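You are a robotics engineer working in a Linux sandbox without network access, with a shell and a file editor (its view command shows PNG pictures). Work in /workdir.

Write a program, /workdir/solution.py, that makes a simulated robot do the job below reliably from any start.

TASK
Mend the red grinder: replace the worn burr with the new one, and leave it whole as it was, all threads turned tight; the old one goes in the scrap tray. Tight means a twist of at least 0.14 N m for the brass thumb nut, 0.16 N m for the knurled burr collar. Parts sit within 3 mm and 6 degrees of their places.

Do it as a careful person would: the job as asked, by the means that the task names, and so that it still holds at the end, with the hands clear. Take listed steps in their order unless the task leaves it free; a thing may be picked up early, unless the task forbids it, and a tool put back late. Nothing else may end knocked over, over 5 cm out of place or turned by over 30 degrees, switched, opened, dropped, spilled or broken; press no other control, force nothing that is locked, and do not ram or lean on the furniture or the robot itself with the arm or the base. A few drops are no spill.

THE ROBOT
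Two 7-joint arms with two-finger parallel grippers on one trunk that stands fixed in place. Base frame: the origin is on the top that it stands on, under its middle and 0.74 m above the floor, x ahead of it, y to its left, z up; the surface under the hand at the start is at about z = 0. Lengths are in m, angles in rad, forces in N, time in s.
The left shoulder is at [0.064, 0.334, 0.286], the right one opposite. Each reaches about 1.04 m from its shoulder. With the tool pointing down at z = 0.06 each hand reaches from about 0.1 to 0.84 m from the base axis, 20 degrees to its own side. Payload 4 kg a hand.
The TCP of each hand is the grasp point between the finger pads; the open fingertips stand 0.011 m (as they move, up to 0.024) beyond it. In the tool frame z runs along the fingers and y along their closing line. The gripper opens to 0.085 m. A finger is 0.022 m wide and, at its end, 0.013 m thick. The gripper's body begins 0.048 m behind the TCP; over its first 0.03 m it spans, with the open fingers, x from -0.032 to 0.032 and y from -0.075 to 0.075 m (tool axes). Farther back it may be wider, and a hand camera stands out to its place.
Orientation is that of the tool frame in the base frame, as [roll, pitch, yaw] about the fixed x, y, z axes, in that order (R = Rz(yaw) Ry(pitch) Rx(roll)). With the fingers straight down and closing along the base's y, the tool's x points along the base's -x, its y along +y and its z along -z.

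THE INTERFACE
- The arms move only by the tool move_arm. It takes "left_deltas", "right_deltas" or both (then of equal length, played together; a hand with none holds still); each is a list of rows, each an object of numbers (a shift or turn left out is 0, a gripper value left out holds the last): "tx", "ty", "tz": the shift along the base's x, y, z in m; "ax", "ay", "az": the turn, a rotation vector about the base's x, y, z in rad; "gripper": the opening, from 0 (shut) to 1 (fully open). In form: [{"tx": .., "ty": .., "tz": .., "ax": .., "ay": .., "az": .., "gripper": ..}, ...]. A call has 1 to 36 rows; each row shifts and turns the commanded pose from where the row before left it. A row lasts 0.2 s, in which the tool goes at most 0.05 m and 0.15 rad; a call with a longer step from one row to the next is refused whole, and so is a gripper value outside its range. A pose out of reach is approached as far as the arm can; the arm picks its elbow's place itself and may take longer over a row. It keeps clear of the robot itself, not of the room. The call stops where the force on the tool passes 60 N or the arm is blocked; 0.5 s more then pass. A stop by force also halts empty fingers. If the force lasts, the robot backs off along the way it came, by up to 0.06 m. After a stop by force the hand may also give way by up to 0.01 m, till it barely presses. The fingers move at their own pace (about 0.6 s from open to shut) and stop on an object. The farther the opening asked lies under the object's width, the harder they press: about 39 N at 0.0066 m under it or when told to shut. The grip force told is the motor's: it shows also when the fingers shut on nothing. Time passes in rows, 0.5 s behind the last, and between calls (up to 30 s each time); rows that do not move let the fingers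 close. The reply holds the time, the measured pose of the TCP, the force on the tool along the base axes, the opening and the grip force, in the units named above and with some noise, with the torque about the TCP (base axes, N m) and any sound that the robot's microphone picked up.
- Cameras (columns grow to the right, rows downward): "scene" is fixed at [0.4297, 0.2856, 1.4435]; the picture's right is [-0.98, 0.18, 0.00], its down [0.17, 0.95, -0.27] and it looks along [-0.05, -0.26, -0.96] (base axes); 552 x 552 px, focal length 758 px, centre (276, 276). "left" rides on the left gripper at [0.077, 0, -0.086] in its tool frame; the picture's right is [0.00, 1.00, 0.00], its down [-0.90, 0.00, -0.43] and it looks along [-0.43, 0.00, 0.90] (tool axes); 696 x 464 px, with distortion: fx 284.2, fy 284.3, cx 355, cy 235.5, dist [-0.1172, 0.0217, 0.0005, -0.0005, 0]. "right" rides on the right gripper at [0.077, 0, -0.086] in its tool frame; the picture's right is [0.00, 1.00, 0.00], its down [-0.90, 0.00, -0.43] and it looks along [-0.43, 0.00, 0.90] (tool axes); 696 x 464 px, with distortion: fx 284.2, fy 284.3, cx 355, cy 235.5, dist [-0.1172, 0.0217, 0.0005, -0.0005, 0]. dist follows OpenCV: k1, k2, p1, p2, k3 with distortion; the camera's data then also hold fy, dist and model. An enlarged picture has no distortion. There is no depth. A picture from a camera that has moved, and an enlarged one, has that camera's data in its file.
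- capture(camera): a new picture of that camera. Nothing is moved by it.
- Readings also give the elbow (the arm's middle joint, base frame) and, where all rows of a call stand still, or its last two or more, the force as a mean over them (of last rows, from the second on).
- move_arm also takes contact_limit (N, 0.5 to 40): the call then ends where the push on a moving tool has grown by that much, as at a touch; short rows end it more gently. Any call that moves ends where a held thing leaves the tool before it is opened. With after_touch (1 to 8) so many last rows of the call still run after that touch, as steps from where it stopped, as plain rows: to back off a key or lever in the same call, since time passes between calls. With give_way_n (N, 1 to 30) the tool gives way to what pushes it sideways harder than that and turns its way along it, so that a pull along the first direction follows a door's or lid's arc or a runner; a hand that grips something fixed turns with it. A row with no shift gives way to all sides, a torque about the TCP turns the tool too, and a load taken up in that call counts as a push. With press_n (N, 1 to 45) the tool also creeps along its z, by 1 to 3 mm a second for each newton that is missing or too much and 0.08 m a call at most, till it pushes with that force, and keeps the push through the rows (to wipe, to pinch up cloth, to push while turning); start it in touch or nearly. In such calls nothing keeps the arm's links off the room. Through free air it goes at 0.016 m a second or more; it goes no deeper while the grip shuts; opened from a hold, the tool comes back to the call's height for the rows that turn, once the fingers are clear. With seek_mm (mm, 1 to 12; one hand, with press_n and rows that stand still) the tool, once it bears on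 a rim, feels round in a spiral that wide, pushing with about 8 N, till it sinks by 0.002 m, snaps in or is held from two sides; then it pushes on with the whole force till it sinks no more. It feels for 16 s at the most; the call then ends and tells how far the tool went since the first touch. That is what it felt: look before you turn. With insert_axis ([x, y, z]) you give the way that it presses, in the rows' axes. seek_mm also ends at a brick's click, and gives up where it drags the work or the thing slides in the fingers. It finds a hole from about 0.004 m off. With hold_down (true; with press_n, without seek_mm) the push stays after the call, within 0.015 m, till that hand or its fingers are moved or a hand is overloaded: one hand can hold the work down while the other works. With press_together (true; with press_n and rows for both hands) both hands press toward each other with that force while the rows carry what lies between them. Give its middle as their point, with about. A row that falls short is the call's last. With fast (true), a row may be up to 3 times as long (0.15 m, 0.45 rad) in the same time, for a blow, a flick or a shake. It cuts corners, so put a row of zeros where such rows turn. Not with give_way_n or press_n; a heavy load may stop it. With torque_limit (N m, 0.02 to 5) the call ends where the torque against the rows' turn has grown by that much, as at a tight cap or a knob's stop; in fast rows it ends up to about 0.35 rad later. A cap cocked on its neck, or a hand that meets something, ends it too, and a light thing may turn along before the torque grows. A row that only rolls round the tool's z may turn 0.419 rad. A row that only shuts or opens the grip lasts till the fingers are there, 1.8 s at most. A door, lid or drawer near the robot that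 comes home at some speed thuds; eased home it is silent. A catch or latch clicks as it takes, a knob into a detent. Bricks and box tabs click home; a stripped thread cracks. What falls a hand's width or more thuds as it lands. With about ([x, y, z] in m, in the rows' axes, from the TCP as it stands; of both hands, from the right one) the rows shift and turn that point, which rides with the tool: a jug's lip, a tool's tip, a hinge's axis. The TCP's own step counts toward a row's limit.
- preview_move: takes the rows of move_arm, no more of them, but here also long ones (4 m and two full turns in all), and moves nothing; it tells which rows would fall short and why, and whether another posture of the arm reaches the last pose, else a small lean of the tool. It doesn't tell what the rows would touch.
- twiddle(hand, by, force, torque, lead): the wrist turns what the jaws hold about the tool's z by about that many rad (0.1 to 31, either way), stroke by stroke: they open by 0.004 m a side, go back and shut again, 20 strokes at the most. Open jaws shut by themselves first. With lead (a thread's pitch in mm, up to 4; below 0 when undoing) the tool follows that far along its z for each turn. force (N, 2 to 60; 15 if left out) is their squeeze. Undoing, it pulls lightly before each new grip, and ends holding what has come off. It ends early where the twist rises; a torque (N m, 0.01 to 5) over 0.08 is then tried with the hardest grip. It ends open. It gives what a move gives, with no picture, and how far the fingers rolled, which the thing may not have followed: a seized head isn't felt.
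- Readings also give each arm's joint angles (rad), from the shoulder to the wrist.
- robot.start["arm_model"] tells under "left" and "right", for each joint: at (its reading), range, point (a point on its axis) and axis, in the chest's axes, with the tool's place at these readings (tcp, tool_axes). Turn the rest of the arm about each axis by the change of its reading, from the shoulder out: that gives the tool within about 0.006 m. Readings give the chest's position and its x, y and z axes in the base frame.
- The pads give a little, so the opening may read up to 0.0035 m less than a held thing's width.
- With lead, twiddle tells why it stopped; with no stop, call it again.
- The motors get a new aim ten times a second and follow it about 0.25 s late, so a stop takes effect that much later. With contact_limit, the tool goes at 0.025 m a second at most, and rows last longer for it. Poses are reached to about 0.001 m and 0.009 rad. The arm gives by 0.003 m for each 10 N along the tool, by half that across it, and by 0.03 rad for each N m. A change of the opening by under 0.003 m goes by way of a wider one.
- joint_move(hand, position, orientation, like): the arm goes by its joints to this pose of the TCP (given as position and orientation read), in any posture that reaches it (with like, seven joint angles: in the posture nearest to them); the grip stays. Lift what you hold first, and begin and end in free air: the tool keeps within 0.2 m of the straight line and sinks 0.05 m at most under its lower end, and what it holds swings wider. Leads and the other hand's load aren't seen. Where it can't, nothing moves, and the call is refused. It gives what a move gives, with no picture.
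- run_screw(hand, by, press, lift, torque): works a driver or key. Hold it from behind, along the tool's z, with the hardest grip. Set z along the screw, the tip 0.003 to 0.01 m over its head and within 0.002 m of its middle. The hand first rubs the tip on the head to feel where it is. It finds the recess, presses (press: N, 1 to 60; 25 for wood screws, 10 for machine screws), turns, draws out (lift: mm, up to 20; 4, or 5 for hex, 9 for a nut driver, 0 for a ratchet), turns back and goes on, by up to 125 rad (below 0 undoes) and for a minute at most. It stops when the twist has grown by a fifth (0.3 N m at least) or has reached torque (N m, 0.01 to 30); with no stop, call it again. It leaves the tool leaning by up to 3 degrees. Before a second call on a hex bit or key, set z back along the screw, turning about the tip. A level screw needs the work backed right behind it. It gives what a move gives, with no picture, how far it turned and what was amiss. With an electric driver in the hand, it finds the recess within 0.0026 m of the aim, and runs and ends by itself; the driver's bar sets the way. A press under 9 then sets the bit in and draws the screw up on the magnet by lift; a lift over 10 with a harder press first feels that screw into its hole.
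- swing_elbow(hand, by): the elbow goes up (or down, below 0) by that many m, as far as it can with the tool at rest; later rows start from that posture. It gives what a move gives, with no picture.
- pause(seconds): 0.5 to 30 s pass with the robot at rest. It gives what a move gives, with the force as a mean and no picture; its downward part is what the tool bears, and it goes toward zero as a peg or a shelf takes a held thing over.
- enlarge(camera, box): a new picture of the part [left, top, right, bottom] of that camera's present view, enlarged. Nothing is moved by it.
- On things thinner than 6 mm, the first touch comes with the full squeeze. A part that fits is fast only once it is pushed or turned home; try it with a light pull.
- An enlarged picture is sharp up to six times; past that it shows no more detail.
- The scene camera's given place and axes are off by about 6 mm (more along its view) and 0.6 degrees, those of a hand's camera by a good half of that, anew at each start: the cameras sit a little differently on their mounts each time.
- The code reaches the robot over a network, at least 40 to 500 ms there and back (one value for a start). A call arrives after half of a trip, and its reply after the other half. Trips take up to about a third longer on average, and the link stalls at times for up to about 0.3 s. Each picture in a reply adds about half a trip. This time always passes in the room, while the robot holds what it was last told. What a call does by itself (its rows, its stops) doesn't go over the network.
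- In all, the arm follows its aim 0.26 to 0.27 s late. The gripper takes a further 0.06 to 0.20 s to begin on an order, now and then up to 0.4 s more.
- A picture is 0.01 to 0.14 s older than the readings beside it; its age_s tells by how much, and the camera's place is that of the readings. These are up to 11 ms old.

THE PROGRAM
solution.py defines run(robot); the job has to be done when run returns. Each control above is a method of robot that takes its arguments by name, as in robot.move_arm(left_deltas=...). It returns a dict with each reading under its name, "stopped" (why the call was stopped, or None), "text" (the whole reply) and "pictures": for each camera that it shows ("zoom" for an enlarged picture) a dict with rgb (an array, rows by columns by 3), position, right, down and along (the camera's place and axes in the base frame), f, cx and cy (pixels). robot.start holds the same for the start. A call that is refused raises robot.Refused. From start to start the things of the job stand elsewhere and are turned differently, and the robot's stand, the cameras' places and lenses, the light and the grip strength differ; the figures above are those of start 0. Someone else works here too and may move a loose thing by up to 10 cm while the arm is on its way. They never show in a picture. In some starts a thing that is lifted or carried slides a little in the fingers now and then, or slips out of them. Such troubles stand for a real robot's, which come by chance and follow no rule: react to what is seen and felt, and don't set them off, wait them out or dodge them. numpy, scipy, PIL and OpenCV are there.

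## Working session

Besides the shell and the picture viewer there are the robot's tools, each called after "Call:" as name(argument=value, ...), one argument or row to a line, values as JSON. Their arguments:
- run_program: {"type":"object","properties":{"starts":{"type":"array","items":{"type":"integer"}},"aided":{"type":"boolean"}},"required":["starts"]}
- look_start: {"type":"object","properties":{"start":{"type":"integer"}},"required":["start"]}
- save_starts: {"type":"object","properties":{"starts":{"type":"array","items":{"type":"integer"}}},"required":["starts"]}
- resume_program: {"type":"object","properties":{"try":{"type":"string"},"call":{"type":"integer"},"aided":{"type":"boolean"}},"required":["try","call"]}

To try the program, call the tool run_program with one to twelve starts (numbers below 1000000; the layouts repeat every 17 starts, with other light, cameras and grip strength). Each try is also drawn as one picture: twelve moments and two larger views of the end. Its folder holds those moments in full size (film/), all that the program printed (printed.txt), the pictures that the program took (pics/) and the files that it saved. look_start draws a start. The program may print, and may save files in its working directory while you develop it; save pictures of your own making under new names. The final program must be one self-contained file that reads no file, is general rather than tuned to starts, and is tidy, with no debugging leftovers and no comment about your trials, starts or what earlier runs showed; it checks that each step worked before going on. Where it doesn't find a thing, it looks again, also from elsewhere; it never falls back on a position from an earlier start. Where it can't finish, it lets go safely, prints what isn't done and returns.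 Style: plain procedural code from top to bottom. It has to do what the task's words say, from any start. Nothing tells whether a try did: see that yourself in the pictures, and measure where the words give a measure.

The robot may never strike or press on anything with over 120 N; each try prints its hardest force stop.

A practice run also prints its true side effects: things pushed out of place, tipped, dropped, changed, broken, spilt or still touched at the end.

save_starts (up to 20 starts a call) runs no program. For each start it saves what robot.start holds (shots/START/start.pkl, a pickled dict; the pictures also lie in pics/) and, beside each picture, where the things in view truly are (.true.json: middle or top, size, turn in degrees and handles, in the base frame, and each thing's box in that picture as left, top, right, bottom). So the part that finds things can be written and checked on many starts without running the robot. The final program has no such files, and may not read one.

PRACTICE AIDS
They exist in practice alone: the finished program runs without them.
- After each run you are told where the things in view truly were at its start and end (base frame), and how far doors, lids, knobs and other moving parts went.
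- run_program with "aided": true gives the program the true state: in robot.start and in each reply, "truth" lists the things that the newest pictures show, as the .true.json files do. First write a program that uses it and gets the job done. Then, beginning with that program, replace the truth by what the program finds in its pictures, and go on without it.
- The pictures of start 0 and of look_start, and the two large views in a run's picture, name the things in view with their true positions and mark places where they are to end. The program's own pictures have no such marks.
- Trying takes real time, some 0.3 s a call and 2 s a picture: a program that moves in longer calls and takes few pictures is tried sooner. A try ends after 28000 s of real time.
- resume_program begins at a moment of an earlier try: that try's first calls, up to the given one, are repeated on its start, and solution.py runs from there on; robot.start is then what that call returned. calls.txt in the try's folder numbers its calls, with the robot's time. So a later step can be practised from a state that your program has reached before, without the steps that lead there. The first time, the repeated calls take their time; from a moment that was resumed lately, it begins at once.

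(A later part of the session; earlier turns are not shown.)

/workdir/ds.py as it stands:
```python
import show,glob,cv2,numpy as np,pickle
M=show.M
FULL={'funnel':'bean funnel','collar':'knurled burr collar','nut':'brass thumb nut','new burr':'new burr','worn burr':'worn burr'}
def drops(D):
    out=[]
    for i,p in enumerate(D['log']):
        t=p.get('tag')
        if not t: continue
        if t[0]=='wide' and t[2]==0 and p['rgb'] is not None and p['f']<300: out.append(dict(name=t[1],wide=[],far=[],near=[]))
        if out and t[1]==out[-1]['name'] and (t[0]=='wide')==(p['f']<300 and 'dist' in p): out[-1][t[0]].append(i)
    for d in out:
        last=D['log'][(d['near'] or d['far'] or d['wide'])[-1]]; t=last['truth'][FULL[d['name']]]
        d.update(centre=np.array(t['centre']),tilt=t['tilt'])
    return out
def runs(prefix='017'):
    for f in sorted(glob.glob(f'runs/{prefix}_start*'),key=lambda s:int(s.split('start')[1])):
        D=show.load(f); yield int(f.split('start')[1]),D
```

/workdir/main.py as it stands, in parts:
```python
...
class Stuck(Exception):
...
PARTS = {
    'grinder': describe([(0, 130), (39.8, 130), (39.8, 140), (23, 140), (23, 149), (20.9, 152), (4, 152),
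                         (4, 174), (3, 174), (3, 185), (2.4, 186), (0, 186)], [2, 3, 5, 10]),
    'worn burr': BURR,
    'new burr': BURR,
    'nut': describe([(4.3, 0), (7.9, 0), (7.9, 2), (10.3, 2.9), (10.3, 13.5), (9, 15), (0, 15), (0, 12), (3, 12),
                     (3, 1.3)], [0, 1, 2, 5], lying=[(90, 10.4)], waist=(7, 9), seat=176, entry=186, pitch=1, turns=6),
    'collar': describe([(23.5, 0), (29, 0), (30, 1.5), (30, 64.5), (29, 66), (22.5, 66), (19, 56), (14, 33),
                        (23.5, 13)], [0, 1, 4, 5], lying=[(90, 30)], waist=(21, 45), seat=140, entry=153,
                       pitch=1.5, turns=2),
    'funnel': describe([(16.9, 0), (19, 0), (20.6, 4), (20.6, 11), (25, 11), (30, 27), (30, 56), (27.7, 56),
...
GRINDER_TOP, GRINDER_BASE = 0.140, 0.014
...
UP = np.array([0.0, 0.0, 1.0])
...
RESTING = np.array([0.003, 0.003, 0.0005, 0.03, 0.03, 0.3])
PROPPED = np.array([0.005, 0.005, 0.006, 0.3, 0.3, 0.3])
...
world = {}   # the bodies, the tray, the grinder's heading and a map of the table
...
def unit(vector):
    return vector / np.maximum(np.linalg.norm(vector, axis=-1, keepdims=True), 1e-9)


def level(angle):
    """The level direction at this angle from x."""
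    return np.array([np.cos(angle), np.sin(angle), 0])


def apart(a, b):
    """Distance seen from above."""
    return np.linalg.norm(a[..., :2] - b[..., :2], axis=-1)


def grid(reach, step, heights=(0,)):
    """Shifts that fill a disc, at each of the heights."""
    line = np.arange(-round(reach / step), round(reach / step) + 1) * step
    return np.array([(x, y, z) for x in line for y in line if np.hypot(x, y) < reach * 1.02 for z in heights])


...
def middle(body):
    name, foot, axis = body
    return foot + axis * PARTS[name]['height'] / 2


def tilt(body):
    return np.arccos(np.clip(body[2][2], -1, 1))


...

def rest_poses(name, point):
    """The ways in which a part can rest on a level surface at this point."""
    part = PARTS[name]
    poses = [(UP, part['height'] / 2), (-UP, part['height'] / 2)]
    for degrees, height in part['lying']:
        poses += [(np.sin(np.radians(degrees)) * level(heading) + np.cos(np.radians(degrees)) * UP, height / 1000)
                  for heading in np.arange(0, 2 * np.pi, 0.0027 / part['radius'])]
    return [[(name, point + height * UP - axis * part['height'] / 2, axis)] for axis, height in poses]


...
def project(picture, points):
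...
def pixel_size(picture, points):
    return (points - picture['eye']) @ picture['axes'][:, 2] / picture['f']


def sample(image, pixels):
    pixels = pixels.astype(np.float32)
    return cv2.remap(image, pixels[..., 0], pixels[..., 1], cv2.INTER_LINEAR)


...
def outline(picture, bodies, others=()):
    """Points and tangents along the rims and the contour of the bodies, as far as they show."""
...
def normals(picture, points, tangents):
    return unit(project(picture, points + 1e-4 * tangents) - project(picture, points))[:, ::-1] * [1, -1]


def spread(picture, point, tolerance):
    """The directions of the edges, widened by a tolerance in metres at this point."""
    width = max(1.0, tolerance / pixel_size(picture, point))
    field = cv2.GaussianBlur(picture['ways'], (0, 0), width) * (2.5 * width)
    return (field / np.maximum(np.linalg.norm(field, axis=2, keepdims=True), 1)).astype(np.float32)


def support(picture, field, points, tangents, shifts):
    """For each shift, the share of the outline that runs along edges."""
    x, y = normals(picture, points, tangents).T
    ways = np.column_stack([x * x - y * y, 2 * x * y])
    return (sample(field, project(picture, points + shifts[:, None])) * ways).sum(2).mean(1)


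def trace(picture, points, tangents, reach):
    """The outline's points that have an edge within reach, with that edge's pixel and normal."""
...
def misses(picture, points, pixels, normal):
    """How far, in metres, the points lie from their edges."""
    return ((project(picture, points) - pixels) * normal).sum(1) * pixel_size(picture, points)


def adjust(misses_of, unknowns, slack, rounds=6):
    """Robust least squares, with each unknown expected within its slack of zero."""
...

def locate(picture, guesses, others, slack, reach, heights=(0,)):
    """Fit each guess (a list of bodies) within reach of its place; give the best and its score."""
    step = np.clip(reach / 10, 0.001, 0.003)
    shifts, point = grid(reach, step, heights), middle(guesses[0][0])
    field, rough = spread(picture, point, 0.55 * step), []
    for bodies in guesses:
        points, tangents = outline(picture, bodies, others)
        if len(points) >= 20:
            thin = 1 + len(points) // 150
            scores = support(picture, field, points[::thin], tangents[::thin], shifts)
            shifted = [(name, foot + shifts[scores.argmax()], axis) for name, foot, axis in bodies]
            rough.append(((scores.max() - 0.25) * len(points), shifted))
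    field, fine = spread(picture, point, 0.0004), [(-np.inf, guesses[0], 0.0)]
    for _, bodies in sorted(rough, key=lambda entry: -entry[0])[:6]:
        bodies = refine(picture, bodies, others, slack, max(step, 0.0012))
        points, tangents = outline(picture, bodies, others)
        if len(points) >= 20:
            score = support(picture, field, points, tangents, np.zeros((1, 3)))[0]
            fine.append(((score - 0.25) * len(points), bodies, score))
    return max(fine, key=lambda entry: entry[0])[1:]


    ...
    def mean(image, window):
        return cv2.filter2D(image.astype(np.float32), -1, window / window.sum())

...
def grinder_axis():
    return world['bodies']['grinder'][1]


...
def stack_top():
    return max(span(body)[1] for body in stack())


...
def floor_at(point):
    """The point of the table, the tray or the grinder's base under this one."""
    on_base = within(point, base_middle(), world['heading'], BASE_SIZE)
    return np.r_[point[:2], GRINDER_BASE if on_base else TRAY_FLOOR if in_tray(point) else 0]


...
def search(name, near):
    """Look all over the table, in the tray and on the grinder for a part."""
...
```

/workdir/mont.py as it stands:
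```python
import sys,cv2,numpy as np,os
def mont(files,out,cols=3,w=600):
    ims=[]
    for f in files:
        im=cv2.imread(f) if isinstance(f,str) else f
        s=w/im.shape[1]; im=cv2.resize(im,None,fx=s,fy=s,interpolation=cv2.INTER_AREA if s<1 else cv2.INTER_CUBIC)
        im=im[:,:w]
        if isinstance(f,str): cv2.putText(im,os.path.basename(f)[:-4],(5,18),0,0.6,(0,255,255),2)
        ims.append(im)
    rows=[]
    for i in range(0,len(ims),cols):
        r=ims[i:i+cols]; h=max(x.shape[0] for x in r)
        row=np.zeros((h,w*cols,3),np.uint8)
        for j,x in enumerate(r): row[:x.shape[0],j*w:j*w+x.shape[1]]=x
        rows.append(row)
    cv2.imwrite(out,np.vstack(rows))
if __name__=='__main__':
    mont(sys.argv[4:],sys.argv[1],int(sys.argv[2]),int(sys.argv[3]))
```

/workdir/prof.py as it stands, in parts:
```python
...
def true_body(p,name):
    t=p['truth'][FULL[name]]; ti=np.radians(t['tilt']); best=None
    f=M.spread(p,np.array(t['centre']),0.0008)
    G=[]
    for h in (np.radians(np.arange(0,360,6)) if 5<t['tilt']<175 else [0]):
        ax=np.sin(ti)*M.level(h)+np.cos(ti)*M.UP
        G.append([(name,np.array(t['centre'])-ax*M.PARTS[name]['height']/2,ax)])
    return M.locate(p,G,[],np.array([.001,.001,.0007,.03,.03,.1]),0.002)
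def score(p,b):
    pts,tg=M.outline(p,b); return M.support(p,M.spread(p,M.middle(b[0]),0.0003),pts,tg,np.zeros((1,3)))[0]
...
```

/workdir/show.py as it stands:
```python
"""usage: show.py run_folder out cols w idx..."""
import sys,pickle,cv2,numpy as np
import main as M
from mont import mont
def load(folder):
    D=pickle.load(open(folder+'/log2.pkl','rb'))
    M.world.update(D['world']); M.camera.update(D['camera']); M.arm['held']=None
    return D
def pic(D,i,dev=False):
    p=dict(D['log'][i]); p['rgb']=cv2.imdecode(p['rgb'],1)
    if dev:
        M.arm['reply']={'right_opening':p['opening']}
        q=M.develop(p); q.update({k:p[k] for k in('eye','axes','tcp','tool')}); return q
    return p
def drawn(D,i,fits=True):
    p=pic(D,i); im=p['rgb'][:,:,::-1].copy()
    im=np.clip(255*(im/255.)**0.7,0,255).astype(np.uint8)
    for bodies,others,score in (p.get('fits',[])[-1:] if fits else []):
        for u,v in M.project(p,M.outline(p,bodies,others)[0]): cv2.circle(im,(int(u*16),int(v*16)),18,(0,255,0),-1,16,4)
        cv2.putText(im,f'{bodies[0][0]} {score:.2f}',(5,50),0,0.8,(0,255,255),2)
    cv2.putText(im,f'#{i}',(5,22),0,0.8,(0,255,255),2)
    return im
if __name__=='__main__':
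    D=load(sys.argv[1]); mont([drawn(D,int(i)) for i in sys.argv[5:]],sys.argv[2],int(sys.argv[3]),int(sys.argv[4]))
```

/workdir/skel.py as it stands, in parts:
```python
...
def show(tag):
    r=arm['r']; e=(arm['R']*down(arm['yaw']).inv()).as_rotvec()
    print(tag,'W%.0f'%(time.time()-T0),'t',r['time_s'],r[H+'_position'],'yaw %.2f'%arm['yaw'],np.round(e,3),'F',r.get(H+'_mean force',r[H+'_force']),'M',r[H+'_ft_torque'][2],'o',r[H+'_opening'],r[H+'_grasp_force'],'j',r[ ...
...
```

View /workdir/v/a.png

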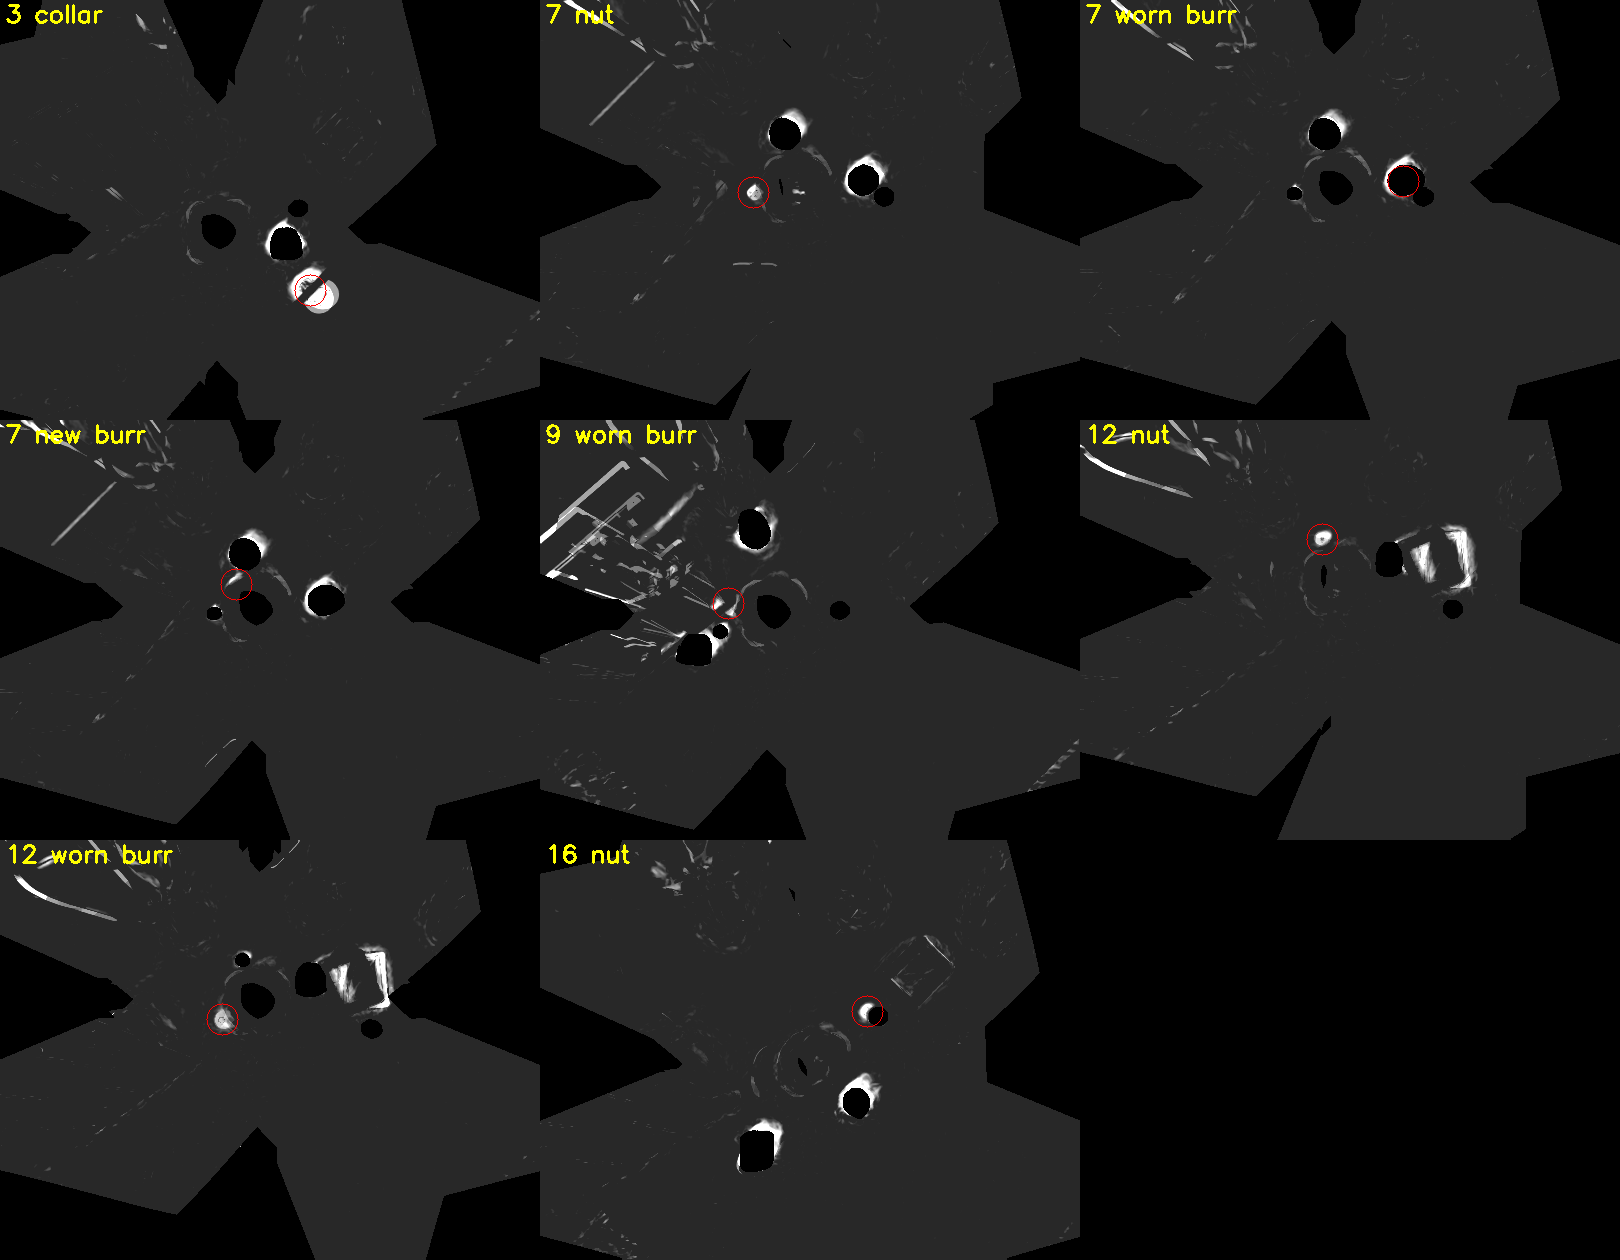

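```bash
cd /workdir && grep -B6 -A8 "> search" runs/018_start20/out.txt | cut -c1-160; python3 - <<'E'
import ds,show,numpy as np,cv2
from mont import mont
ims=[]
for s,D in ds.runs('017'):
    for d in ds.drops(D):
        if d['name']=='collar' and d['centre'][2]<0.1 and s in (9,5,16,6):
            for i in d['near']:
                im=show.drawn(D,i,False); cv2.putText(im,f"{s} t{d['tilt']}",(5,50),0,0.8,(0,255,255),2); ims.append(im)
mont(ims,'v/a.png',3,600)
E
```

```text
 283  577.5      examine_axis #41 0.84 <nut [429.2, -254.9, 176.2] t1> err [0.2, 0.1, 0.7] t0 0.1s
 283  577.5      colour nut [-1.645, 0.308, 1.386] True
 283  577.5   < find <nut [429.2, -254.9, 176.2] t1>
 283  577.5  > fit collar
 283  577.5   > find collar
 285  581.8      examine #42 0.19 <collar [566.6, -422.8, 29.7] t89> err [-52.0, 11.6, -3.0] t0 0.8s
 285  581.8    > search collar [0.531, -0.421, 0.033]
 288  586.5       examine #44 0.67 <collar [587.4, -425.7, -0.0] t0> err [0.3, -0.7, -0.0] t0 1.1s
 288  586.5       colour collar [-0.495, 0.009, 0.008] True
 288  586.5    < search <collar [587.4, -425.7, -0.0] t0>
 288  586.5   < find <collar [587.4, -425.7, -0.0] t0>
 288  586.5   > pick <collar [587.4, -425.7, -0.0] t0> [0.587, -0.426, 0.055, -2.4, 0.0]
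 291  593.8      pick #45 0.79 <collar [587.1, -425.7, -0.0] t0> err [0.1, -0.6, -0.0] t0 0.1s
 293  595.2      close_on [0.5864, -0.4269, 0.0563] F [0.1, 0.6, 0.4] M 0.03 o 0.0808 j7 0.307 e 0.5155
 299  607.5   < pick True
```

View /workdir/v/a.png

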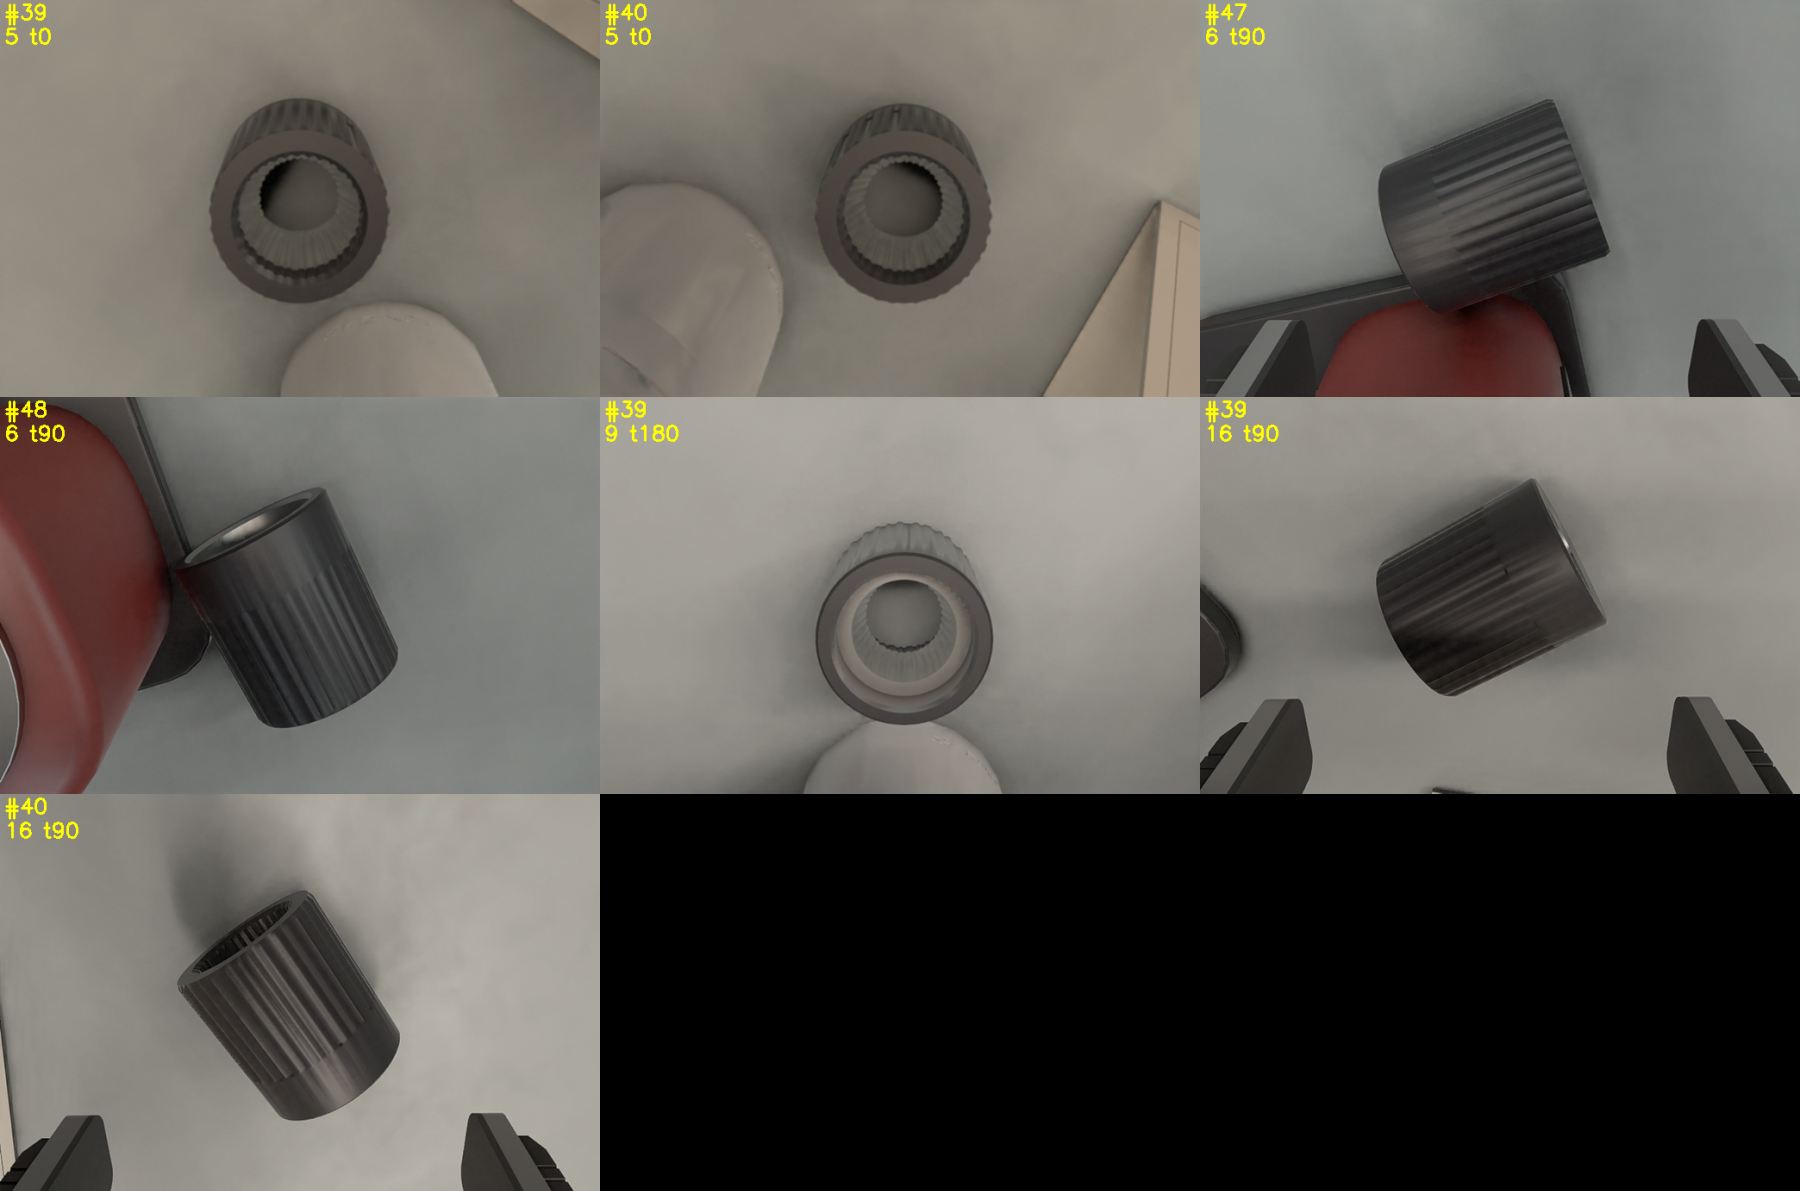

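```bash
cd /workdir && cat > t12.py <<'E'
import ds,show,prof,numpy as np,cv2
from main import *
import main as M
ims=[]
P=[]
for s,D in ds.runs('017'):
    for d in ds.drops(D):
        if d['name']=='collar' and d['centre'][2]<0.1 and d['tilt'] in (0,180):
            for i in d['near']+d['far'][:1]*(d['tilt']==180):
                p=show.pic(D,i,True); b=prof.true_body(p,'collar')[0]; P.append((s,i,d['tilt'],p,b[0]))
# score of single circles
for s,i,t,p,b in P[:]:
    f=spread(p,middle(b),0.0003); res=[]
    a=np.linspace(0,2*np.pi,120,endpoint=False)[:,None]; u=unit(np.cross(b[2],[1,0,0])); v=np.cross(b[2],u)
    R=np.arange(10,25,0.25); H=np.arange(0,67,1.0); S=np.zeros((len(R),len(H)))
    for k,r in enumerate(R):
        S[k]=support(p,f,b[1]+r/1000*(np.cos(a)*u+np.sin(a)*v),np.cos(a)*v-np.sin(a)*u,H[:,None]/1000*b[2])
    pk=(S==cv2.dilate(S,np.ones((5,7))))&(S>0.25)
    print(s,i,t,[(R[k],H[j],round(S[k,j],2)) for k,j in sorted(zip(*np.where(pk)),key=lambda x:-S[x])][:6])
E
python3 t12.py | sed 's/np.float[0-9]*//g'
```

```text
3 39 0 [((22.5), (66.0), (0.8)), ((19.5), (57.0), (0.52)), ((20.25), (55.0), (0.51)), ((14.0), (34.0), (0.44)), ((21.5), (63.0), (0.4)), ((20.5), (65.0), (0.39))]
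3 40 0 [((22.5), (66.0), (0.86)), ((20.25), (55.0), (0.52)), ((20.5), (65.0), (0.47)), ((14.0), (34.0), (0.4)), ((15.75), (20.0), (0.32)), ((12.75), (37.0), (0.31))]
5 39 0 [((22.5), (66.0), (0.76)), ((20.5), (55.0), (0.69)), ((14.0), (35.0), (0.55)), ((20.75), (64.0), (0.52)), ((15.25), (27.0), (0.45)), ((21.75), (61.0), (0.45))]
5 40 0 [((22.5), (66.0), (0.89)), ((20.75), (54.0), (0.65)), ((14.0), (35.0), (0.64)), ((16.0), (24.0), (0.39)), ((15.0), (29.0), (0.39)), ((21.5), (59.0), (0.36))]
7 39 0 [((22.5), (66.0), (0.76)), ((19.5), (57.0), (0.5)), ((20.25), (55.0), (0.5)), ((21.5), (63.0), (0.44)), ((20.75), (65.0), (0.42)), ((14.25), (33.0), (0.36))]
7 40 0 [((22.5), (66.0), (0.88)), ((19.25), (57.0), (0.5)), ((20.25), (55.0), (0.49)), ((20.5), (65.0), (0.44)), ((14.0), (34.0), (0.42)), ((14.75), (22.0), (0.33))]
9 39 180 [((18.5), (14.0), (0.89)), ((14.25), (37.0), (0.69)), ((23.5), (1.0), (0.65)), ((21.75), (5.0), (0.57)), ((22.75), (7.0), (0.56)), ((23.25), (13.0), (0.56))]
9 34 180 [((24.75), (1.0), (0.71)), ((24.0), (4.0), (0.66)), ((23.0), (8.0), (0.65)), ((21.25), (5.0), (0.6)), ((24.0), (16.0), (0.6)), ((18.5), (14.0), (0.6))]
14 26 0 [((22.5), (66.0), (0.79)), ((19.5), (57.0), (0.51)), ((20.5), (65.0), (0.44)), ((14.25), (34.0), (0.41)), ((12.75), (37.0), (0.34)), ((15.75), (20.0), (0.33))]
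14 27 0 [((22.5), (66.0), (0.92)), ((20.0), (56.0), (0.52)), ((20.5), (65.0), (0.48)), ((14.0), (34.0), (0.46)), ((21.5), (63.0), (0.45)), ((16.25), (19.0), (0.36))]
```

```bash
cd /workdir && python3 - <<'E'
import re
s=open('main.py').read()
def rep(a,b,n=1):
    global s
    assert s.count(a)>=1,a
    assert n==0 or s.count(a)==n,(a,s.count(a))
    s=s.replace(a,b)
def fn(name,new):
    """replace a top-level function"""
    global s
    m=re.search(r'^def '+name+r'\(.*?(?=^def |^# ---|\Z)',s,re.S|re.M); assert m,name
    s=s[:m.start()]+(new.strip('\n')+'\n\n\n' if new else '')+s[m.end():]

rep("""(3, 1.3)], [0, 1, 2, 5], lying=[(90, 10.4)], waist=(7, 9), seat=176, entry=186, pitch=1, turns=6),""",
"""(3, 1.3)], [0, 1, 2, 5], lying=[(90, 10.4), (52, 10.4)], waist=(7, 9), seat=176, entry=186,
                    pitch=1, turns=6),""")
rep("""(22.5, 66), (19, 56), (14, 33),
                        (23.5, 13)], [0, 1, 4, 5], lying=[(90, 30)], waist=(21, 45), seat=140, entry=153,
                       pitch=1.5, turns=2),""","""(22.5, 66), (22.5, 55), (20.3, 55),
                        (14.1, 35.5), (18.5, 14), (23.5, 14)], [0, 1, 4, 5, 7, 9], lying=[(90, 30)], waist=(21, 45),
                       seat=140, entry=153, pitch=1.5, turns=2),""")
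fn('span','''
def span(body, direction=UP):
    """Where a body begins and ends along a direction."""
    name, foot, axis = body
    radii, heights = PARTS[name]['profile'].T
    centres, bulge = (foot + heights[:, None] * axis) @ direction, radii * np.linalg.norm(np.cross(axis, direction))
    return (centres - bulge).min(), (centres + bulge).max()
''')
fn('rest_poses','''
def slanted(angle, heading):
    """The direction at this angle from upright."""
    return np.sin(angle) * level(heading) + np.cos(angle) * UP


def rest_poses(name, point):
    """The ways in which a part can rest on a level surface at this point."""
    part = PARTS[name]
    poses = [(UP, part['height'] / 2), (-UP, part['height'] / 2)]
    poses += [(slanted(np.radians(degrees), heading), height / 1000) for degrees, height in part['lying']
              for heading in np.arange(0, 2 * np.pi, 0.0027 / part['radius'])]
    return [[(name, point + height * UP - axis * part['height'] / 2, axis)] for axis, height in poses]


def propped_poses(name, point):
    """A part turned every way, with its lowest point at the height of this one."""
    axes = [slanted(np.arccos(1 - i / 110), 2.4 * i) for i in range(220)]
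    bodies = [(name, -axis * PARTS[name]['height'] / 2, axis) for axis in axes]
    return [[(name, point + body[1] - span(body)[0] * UP, body[2])] for body in bodies]
''')
fn('support','''
def agreement(pictures, fields, bodies, others, shifts):
    """For each shift, the share of the outline that runs along edges; and the outline's length."""
    total, count = np.zeros(len(shifts)), 0
    for picture, field in zip(pictures, fields):
        points, tangents = outline(picture, bodies, others)
        if len(points) >= 20:
            thin = 1 + len(points) // (150 if len(shifts) < 2000 else 70) * (len(shifts) > 1)
            x, y = normals(picture, points[::thin], tangents[::thin]).T
            edges = sample(field, project(picture, (points[::thin] + shifts[:, None]).astype(np.float32)))
            total += len(points) * (edges * np.column_stack([x * x - y * y, 2 * x * y])).sum(2).mean(1)
            count += len(points)
    return total / max(count, 1), count


def unexplained(picture, bodies):
    """The picture without the edges that these bodies account for."""
    kept = np.ones(picture['rgb'].shape[:2], np.uint8)
    for point in outline(picture, bodies)[0] if bodies else ():
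        cv2.circle(kept, np.round(project(picture, point)).astype(int).tolist(),
                   int(1 + 0.001 / pixel_size(picture, point)), 0, -1)
    return dict(picture, ways=picture['ways'] * kept[..., None])
''')
fn('refine','''
def refine(pictures, bodies, others, slack, reach):
    """Shift and turn the bodies, as one, until their outline lies on the edges."""
    pivot, motion, moved = middle(bodies[0]), np.zeros(6), bodies

    def carried(arms, by):
        return Rotation.from_rotvec(by[3:]).apply(arms) + pivot + by[:3]

    def misses_of(by):
        return np.concatenate([misses(picture, carried(arms, by), *edges) for picture, arms, edges in views])

    for reach in (reach, 0.6 * reach, 0.0006):
        views = []
        for picture in pictures:
            points, tangents = outline(picture, moved, others)
            points, *edges = trace(picture, points, tangents, reach) if len(points) >= 20 else [[]]
            if len(points) >= 10:
                views.append((picture, Rotation.from_rotvec(-motion[3:]).apply(points - pivot - motion[:3]), edges))
        if not views:
            break
        motion = adjust(misses_of, motion, slack)
        moved = [(name, carried(foot - pivot, motion), Rotation.from_rotvec(motion[3:]).apply(axis))
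                 for name, foot, axis in bodies]
    return moved
''')
fn('locate','''
def locate(pictures, guesses, others, slack, reach, heights=(0,)):
    """Fit each guess (a list of bodies) within reach of its place; give the best and its score."""
    step = np.clip(reach / 10, 0.001, 0.003)
    shifts, point = grid(reach, step, heights), middle(guesses[0][0])
    fields, rough = [spread(picture, point, 0.55 * step) for picture in pictures], []
    for bodies in guesses:
        scores, length = agreement(pictures, fields, bodies, others, shifts)
        shifted = [(name, foot + shifts[scores.argmax()], axis) for name, foot, axis in bodies]
        rough.append(((scores.max() - 0.2) * np.sqrt(length), shifted))
    fields, fine = [spread(picture, point, 0.0004) for picture in pictures], []
    for _, bodies in sorted(rough, key=lambda entry: -entry[0])[:8]:
        bodies = refine(pictures, bodies, others, slack, max(step, 0.0012))
        (score,), length = agreement(pictures, fields, bodies, others, np.zeros((1, 3)))
        fine.append(((score - 0.2) * np.sqrt(length), bodies, score))
    return max(fine, key=lambda entry: entry[0])[1:]
''')
s=s.replace('locate(picture, ','locate([picture], ')
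open('main.py','w').write(s)
E
cat > t13.py <<'E'
import ds,show,cv2,numpy as np,pickle,time,sys
from main import *
import main as M
from mont import mont
def draw(p,b,others,txt):
    im=np.clip(255*(p['rgb'][:,:,::-1]/255.)**0.7,0,255).astype(np.uint8).copy()
    for u,v in project(p,outline(p,[b],others)[0]): cv2.circle(im,(int(u*16),int(v*16)),18,(0,255,0),-1,16,4)
    cv2.putText(im,txt,(5,24),0,0.8,(0,255,255),2); return im
ims=[]; rng=np.random.default_rng(0)
mode=sys.argv[1]
for s,D in ds.runs('017'):
    for d in ds.drops(D):
        name=d['name']; c=d['centre']
        if not d['near'] or (c[2]>0.12)!=(mode=='top'): continue
        P=[show.pic(D,i,True) for i in d['near']]
        world['bodies']={n:b for n,b in P[0]['bodies'].items() if n!=name}
        others=[b for b in world['bodies'].values() if apart(b[1],c)<0.15]
        if mode=='top': point=grinder_axis()+max(GRINDER_TOP-0.003,stack_top()-0.05)*UP; reach=0.042; H=np.arange(0,0.052,0.005)
        else: point=floor_at(c+np.r_[rng.uniform(-.01,.01,2),0]); reach=0.015+PARTS[name]['radius']; H=np.arange(0,0.016,0.005)
        P=[unexplained(p,others) for p in P]
        out=f"{s} {name} t{d['tilt']} z{c[2]:.3f} n{len(P)}"
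        for pics,poses,slack,hs in ((P[:1],rest_poses,RESTING,(0,)),(P,rest_poses,RESTING,(0,)),(P,propped_poses,PROPPED,H)):
            t=time.process_time(); (b,),sc=locate(pics,poses(name,point),others,slack,reach,hs)
            e=np.linalg.norm(middle(b)-c)*1000; bad=e>3 or abs(np.degrees(tilt(b))-d['tilt'])>10
            out+=f" | {sc:.2f} e{e:.0f} t{np.degrees(tilt(b)):.0f} {time.process_time()-t:.0f}s{' X' if bad else ''}"
        if bad: ims+= [draw(p,b,others,f'{s} {name} {sc:.2f}') for p in P]
        print(out,flush=True)
if ims: mont(ims[:20],f'v/{mode}.png',4,450)
E
(python3 t13.py top > top.txt 2>&1 &) ; timeout 560 python3 t13.py table > table.txt 2>&1; cat top.txt table.txt
```

```text
2 funnel t0 z0.223 n2 | 0.31 e39 t93 5s X | 0.20 e39 t91 9s X | 0.70 e0 t0 45s
3 funnel t0 z0.223 n2 | 0.32 e39 t91 4s X | 0.23 e40 t73 8s X | 0.71 e1 t0 37s
3 nut t0 z0.148 n2 | 0.25 e21 t90 1s X | 0.09 e21 t90 1s X | 0.08 e20 t14 3s X
5 funnel t27 z0.229 n2 | 0.38 e46 t72 4s X | 0.19 e46 t74 8s X | 0.41 e2 t30 41s
6 funnel t29 z0.229 n2 | 0.24 e44 t89 5s X | 0.26 e46 t74 10s X | 0.71 e1 t29 42s
6 collar t0 z0.176 n2 | 0.61 e2 t0 4s | 0.66 e1 t0 7s | 0.66 e0 t0 49s
6 new burr t0 z0.164 n2 | 0.55 e15 t180 1s X | 0.47 e15 t180 3s X | 0.47 e15 t173 30s X
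7 collar t0 z0.176 n2 | 0.60 e2 t0 4s | 0.66 e0 t0 7s | 0.66 e0 t0 47s
7 worn burr t0 z0.164 n2 | 0.64 e15 t180 1s X | 0.52 e16 t180 2s X | 0.58 e17 t175 28s X
9 funnel t0 z0.234 n2 | 0.19 e50 t91 5s X | 0.12 e58 t90 9s X | 0.73 e0 t0 44s
9 new burr t52 z0.189 n2 | 0.30 e40 t0 1s X | 0.46 e52 t116 2s X | 0.67 e1 t52 31s
0 nut t0 z0.008 n2 | 0.67 e2 t0 1s | 0.89 e1 t1 2s | 0.88 e1 t1 19s
0 worn burr t115 z0.014 n2 | 0.83 e0 t115 1s | 0.83 e1 t115 2s | 0.84 e1 t115 17s
2 funnel t90 z0.030 n2 | 0.72 e0 t90 4s | 0.69 e1 t90 7s | 0.26 e9 t54 16s X
3 funnel t73 z0.029 n2 | 0.63 e0 t73 4s | 0.71 e1 t73 7s | 0.42 e1 t71 17s
3 collar t0 z0.033 n2 | 0.75 e1 t0 2s | 0.80 e1 t0 3s | 0.80 e1 t0 15s
5 funnel t180 z0.028 n2 | 0.77 e0 t180 3s | 0.75 e0 t180 6s | 0.47 e1 t177 16s
5 collar t0 z0.033 n2 | 0.77 e1 t0 2s | 0.75 e1 t0 4s | 0.75 e1 t0 19s
5 nut t52 z0.010 n2 | 0.68 e2 t52 1s | 0.53 e2 t52 2s | 0.66 e2 t34 14s X
5 new burr t0 z0.012 n2 | 0.86 e0 t0 1s | 0.87 e0 t0 2s | 0.88 e0 t0 15s
6 funnel t73 z0.029 n2 | 0.75 e1 t73 5s | 0.77 e1 t73 11s | 0.77 e1 t73 24s
6 collar t90 z0.030 n2 | 0.77 e0 t89 3s | 0.73 e0 t90 6s | 0.49 e2 t89 25s
6 nut t52 z0.010 n2 | 0.68 e1 t52 1s | 0.72 e1 t53 2s | 0.67 e1 t44 13s
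7 funnel t180 z0.028 n2 | 0.79 e0 t180 6s | 0.78 e0 t180 11s | 0.37 e3 t174 23s
7 collar t0 z0.033 n2 | 0.77 e1 t0 3s | 0.79 e1 t0 5s | 0.79 e1 t0 20s
7 nut t90 z0.010 n2 | 0.51 e2 t52 1s X | 0.49 e1 t51 2s X | 0.46 e2 t44 13s X
7 worn burr t107 z0.049 n2 | 0.20 e38 t114 1s X | 0.01 e43 t115 1s X | 0.28 e20 t95 7s X
7 new burr t45 z0.021 n2 | 0.33 e12 t0 1s X | 0.26 e8 t116 2s X | 0.70 e1 t44 14s
9 funnel t73 z0.029 n2 | 0.65 e0 t73 4s | 0.71 e0 t73 8s | 0.71 e0 t73 18s
9 collar t180 z0.033 n1 | 0.78 e0 t180 2s | 0.78 e0 t180 2s | 0.56 e10 t1 9s X
9 nut t52 z0.010 n2 | 0.76 e0 t52 1s | 0.72 e1 t52 2s | 0.66 e2 t33 15s X
9 worn burr t115 z0.014 n2 | 0.82 e0 t115 1s | 0.82 e0 t115 2s | 0.82 e0 t115 17s
11 funnel t180 z0.028 n2 | 0.84 e1 t179 5s | 0.86 e1 t180 11s | 0.48 e2 t176 23s
```

```bash
cd /workdir && pkill -f t13.py; python3 - <<'E'
s=open('main.py').read()
s=s.replace("for reach in (reach, 0.6 * reach, 0.0006):","for reach in np.linspace(reach, 0.0006, 3 + int(reach / 0.0006)):")
s=s.replace("scores, length = agreement(pictures, fields, bodies, others, shifts)","scores, length = agreement(pictures, fields, bodies, others if reach < 0.015 else (), shifts)")
s=s.replace("""            thin = 1 + len(points) // (150 if len(shifts) < 2000 else 70) * (len(shifts) > 1)
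""","""            thin = 1 + int(len(points) * np.sqrt(len(shifts)) / 4000)
""")
s=s.replace("(points[::thin] + shifts[:, None]).astype(np.float32)","points[::thin] + shifts[:, None]")
open('main.py','w').write(s)
E
sed -i 's/H=np.arange(0,0.052,0.005)/H=np.arange(0,0.052,0.006)/; s/H=np.arange(0,0.016,0.005)/H=np.arange(0,0.013,0.006)/' t13.py
export OMP_NUM_THREADS=1 OPENBLAS_NUM_THREADS=1; (python3 t13.py top > top.txt 2>&1 &) ; timeout 570 python3 t13.py table > table.txt 2>&1; cat top.txt table.txt
```

```text
2 funnel t0 z0.223 n2 | 0.38 e39 t91 4s X | 0.27 e42 t88 7s X | 0.70 e0 t0 29s
3 funnel t0 z0.223 n2 | 0.33 e45 t89 5s X | 0.31 e42 t88 9s X | 0.71 e1 t0 26s
3 nut t0 z0.148 n2 | 0.66 e4 t0 1s X | 0.62 e3 t0 3s | 0.71 e1 t1 22s
5 funnel t27 z0.229 n2 | 0.38 e46 t72 5s X | 0.17 e44 t89 8s X | 0.71 e1 t27 24s
6 funnel t29 z0.229 n2 | 0.29 e46 t75 4s X | 0.20 e47 t73 9s X | 0.72 e1 t29 23s
6 collar t0 z0.176 n2 | 0.59 e2 t0 3s | 0.66 e1 t0 6s | 0.66 e0 t0 29s
6 new burr t0 z0.164 n2 | 0.55 e15 t179 2s X | 0.47 e15 t180 3s X | 0.68 e1 t0 18s
7 collar t0 z0.176 n2 | 0.61 e2 t0 3s | 0.66 e0 t0 6s | 0.66 e0 t0 27s
7 worn burr t0 z0.164 n2 | 0.64 e15 t180 2s X | 0.51 e15 t180 3s X | 0.70 e1 t0 19s
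9 funnel t0 z0.234 n2 | 0.22 e48 t89 5s X | 0.21 e56 t90 8s X | 0.73 e0 t0 29s
9 new burr t52 z0.189 n2 | 0.53 e52 t115 2s X | 0.46 e52 t116 4s X | 0.67 e1 t52 24s
11 funnel t0 z0.223 n2 | 0.40 e38 t92 5s X | 0.21 e41 t75 9s X | 0.72 e1 t0 28s
14 nut t0 z0.148 n2 | 0.63 e4 t0 2s X | 0.57 e4 t0 4s X | 0.71 e0 t0 20s
16 funnel t0 z0.223 n2 | 0.24 e40 t91 3s X | 0.25 e42 t88 7s X | 0.72 e0 t0 23s
16 new burr t0 z0.164 n2 | 0.57 e15 t179 1s X | 0.52 e15 t179 2s X | 0.69 e1 t0 18s
0 nut t0 z0.008 n2 | 0.90 e1 t0 1s | 0.89 e1 t0 2s | 0.89 e1 t0 10s
0 worn burr t115 z0.014 n2 | 0.83 e0 t115 2s | 0.83 e1 t115 3s | 0.84 e1 t115 10s
2 funnel t90 z0.030 n2 | 0.72 e0 t90 4s | 0.69 e1 t90 7s | 0.28 e9 t52 16s X
3 funnel t73 z0.029 n2 | 0.63 e0 t73 4s | 0.71 e1 t73 8s | 0.71 e1 t73 16s
3 collar t0 z0.033 n2 | 0.74 e1 t0 3s | 0.80 e1 t0 6s | 0.80 e1 t0 17s
5 funnel t180 z0.028 n2 | 0.77 e0 t180 4s | 0.75 e0 t180 8s | 0.75 e0 t180 16s
5 collar t0 z0.033 n2 | 0.77 e1 t0 2s | 0.75 e1 t0 5s | 0.75 e1 t0 15s
5 nut t52 z0.010 n2 | 0.68 e2 t52 1s | 0.55 e2 t52 2s | 0.65 e2 t35 8s X
5 new burr t0 z0.012 n2 | 0.86 e0 t0 1s | 0.88 e0 t0 2s | 0.87 e0 t0 8s
6 funnel t73 z0.029 n2 | 0.75 e1 t73 5s | 0.77 e1 t73 10s | 0.77 e1 t73 18s
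6 collar t90 z0.030 n2 | 0.77 e0 t89 3s | 0.74 e0 t90 6s | 0.73 e0 t90 16s
6 nut t52 z0.010 n2 | 0.70 e1 t52 1s | 0.72 e1 t53 2s | 0.67 e1 t32 8s X
7 funnel t180 z0.028 n2 | 0.79 e0 t180 4s | 0.78 e0 t180 8s | 0.78 e0 t180 17s
7 collar t0 z0.033 n2 | 0.77 e1 t0 3s | 0.79 e1 t0 5s | 0.79 e1 t0 18s
7 nut t90 z0.010 n2 | 0.52 e2 t52 1s X | 0.50 e1 t51 3s X | 0.50 e2 t39 10s X
7 worn burr t107 z0.049 n2 | 0.21 e37 t115 2s X | 0.32 e40 t0 3s X | 0.22 e44 t99 10s X
7 new burr t45 z0.021 n2 | 0.34 e12 t1 2s X | 0.28 e8 t116 3s X | 0.70 e1 t45 11s
9 funnel t73 z0.029 n2 | 0.67 e0 t73 4s | 0.71 e0 t73 8s | 0.71 e1 t73 17s
9 collar t180 z0.033 n1 | 0.78 e0 t180 3s | 0.78 e0 t180 3s | 0.58 e6 t4 9s X
9 nut t52 z0.010 n2 | 0.76 e0 t52 2s | 0.72 e1 t52 3s | 0.65 e1 t38 10s X
9 worn burr t115 z0.014 n2 | 0.82 e0 t115 2s | 0.82 e0 t115 3s | 0.82 e0 t115 9s
11 funnel t180 z0.028 n2 | 0.84 e1 t179 4s | 0.86 e1 t180 8s | 0.73 e1 t178 15s
12 funnel t73 z0.028 n2 | 0.68 e1 t73 4s | 0.66 e1 t73 7s | 0.66 e1 t73 14s
12 nut t0 z0.008 n2 | 0.91 e1 t0 2s | 0.91 e1 t0 2s | 0.91 e1 t0 9s
12 worn burr t0 z0.012 n2 | 0.92 e1 t0 1s | 0.93 e1 t0 2s | 0.93 e1 t0 8s
12 new burr t115 z0.014 n1 | 0.71 e1 t115 1s | 0.71 e1 t115 1s | 0.71 e1 t115 4s
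14 collar t0 z0.033 n2 | 0.76 e0 t0 2s | 0.77 e0 t0 5s | 0.77 e0 t0 14s
15 funnel t73 z0.029 n2 | 0.81 e0 t73 3s | 0.79 e1 t73 7s | 0.79 e1 t73 14s
```

```bash
cd /workdir && pkill -f t13.py; cat > t14.py <<'E'
import ds,show,cv2,numpy as np,pickle,time,sys,prof
from main import *
import main as M
from mont import mont
def draw(p,b,others,txt):
    im=np.clip(255*(p['rgb'][:,:,::-1]/255.)**0.7,0,255).astype(np.uint8).copy()
    for u,v in project(p,outline(p,[b],others)[0]): cv2.circle(im,(int(u*16),int(v*16)),18,(0,255,0),-1,16,4)
    cv2.putText(im,txt,(5,24),0,0.8,(0,255,255),2); return im
ims=[]; mode=sys.argv[1]
for s,D in ds.runs('017'):
    for d in ds.drops(D):
        name=d['name']; c=d['centre']
        if not d['near']: continue
        if mode=='nut':
            if name!='nut' or d['tilt']<10: continue
            P=[show.pic(D,i,True) for i in d['near']]
            (b,),sc=locate(P,rest_poses(name,floor_at(c)),[],RESTING,0.012)
            print(s,d['tilt'],sc,np.degrees(tilt(b)),middle(b)-c)
            for p in P:
                u,v=project(p,c).astype(int); im=draw(p,b,[],''); im=im[max(v-100,0):v+100,max(u-100,0):u+100]; im=cv2.resize(im,(400,400),interpolation=cv2.INTER_CUBIC); cv2.putText(im,f"{s} t{d['tilt']} {sc:.2f} t{np.degrees(tilt(b)):.0f}",(5,24),0,0.8,(0,255,255),2); ims.append(im)
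            continue
        if c[2]<0.12 or name in('funnel',) and s!=2: continue
        P=[show.pic(D,i,True) for i in d['near']]
        world['bodies']=dict(P[0]['bodies']); world['bodies'][name]=prof.true_body(P[0],name)[0][0] if 0 else (name,c-UP*PARTS[name]['height']/2,UP)
        if d['tilt']>5: continue
        others=[b for b in world['bodies'].values() if apart(b[1],c)<0.15]
        point=grinder_axis()+max(GRINDER_TOP-0.003,stack_top()-0.05)*UP
        P=[unexplained(p,others) for p in P]
        for other in ('new burr','nut','collar')[:2+(name!='collar')]:
            (b,),sc=locate(P,propped_poses(other,point),others,PROPPED,0.042,np.arange(0,0.052,0.006))
            print(s,name,other,round(sc,2),np.round(1000*(middle(b)-grinder_axis())),np.degrees(tilt(b)).round(),flush=True)
            if sc>0.35: ims+=[draw(p,b,others,f'{s} {other} {sc:.2f}') for p in P]
mont(ims[:20],f'v/{mode}.png',4,400)
E
export OMP_NUM_THREADS=1 OPENBLAS_NUM_THREADS=1; python3 t14.py nut & timeout 570 python3 t14.py top; wait
```

```text
5 52 0.5457224173551987 51.94501291029974 [ 0.00156594 -0.00045047  0.00039703]
6 52 0.7157196627746332 52.584164914229454 [4.94194091e-05 4.67833914e-04 7.01464830e-04]
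7 90 0.49948032096165834 51.9483023438855 [ 0.00048898 -0.0010596   0.00030169]
9 52 0.7215185471607628 52.39998097512043 [1.25421706e-04 9.67673863e-05 8.11009004e-04]
15 90 0.6495731532844633 89.52632994921157 [-0.00023896  0.0004056  -0.00020891]
16 90 0.7456273898767352 89.8362397828242 [ 0.00010153 -0.00056324 -0.00017748]
2 funnel new burr 0.24 [ 13. -34. 239.] 52.0
2 funnel nut 0.25 [  7. -41. 226.] 90.0
2 funnel collar 0.12 [ 23.  12. 237.] 79.0
3 nut new burr 0.39 [ -7.   6. 149.] 175.0
3 nut nut 0.46 [ -7.  15. 146.] 72.0
3 nut collar 0.41 [-26.  19. 169.] 90.0
6 collar new burr 0.37 [-17. -18. 177.] 104.0
6 collar nut 0.25 [ -4.   1. 215.] 18.0
6 new burr new burr 0.23 [  3.   2. 154.] 102.0
6 new burr nut 0.31 [ 10.   4. 158.] 74.0
6 new burr collar 0.2 [ 13.  12. 197.] 79.0
7 collar new burr 0.17 [ -8.   1. 192.] 153.0
7 collar nut 0.21 [ -9.   0. 204.] 11.0
7 worn burr new burr 0.2 [ -0.  13. 152.] 98.0
7 worn burr nut 0.2 [-32.  14. 156.] 72.0
7 worn burr collar 0.17 [  5.   3. 182.] 111.0
14 nut new burr 0.36 [ -7.   8. 146.] 160.0
14 nut nut 0.48 [ -5.  15. 148.] 63.0
14 nut collar 0.3 [  7.  17. 210.] 68.0
16 new burr new burr 0.28 [ -2.   2. 147.] 171.0
16 new burr nut 0.0 [  6.   3. 148.] 74.0
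16 new burr collar 0.23 [  2.  17. 175.] 91.0
```

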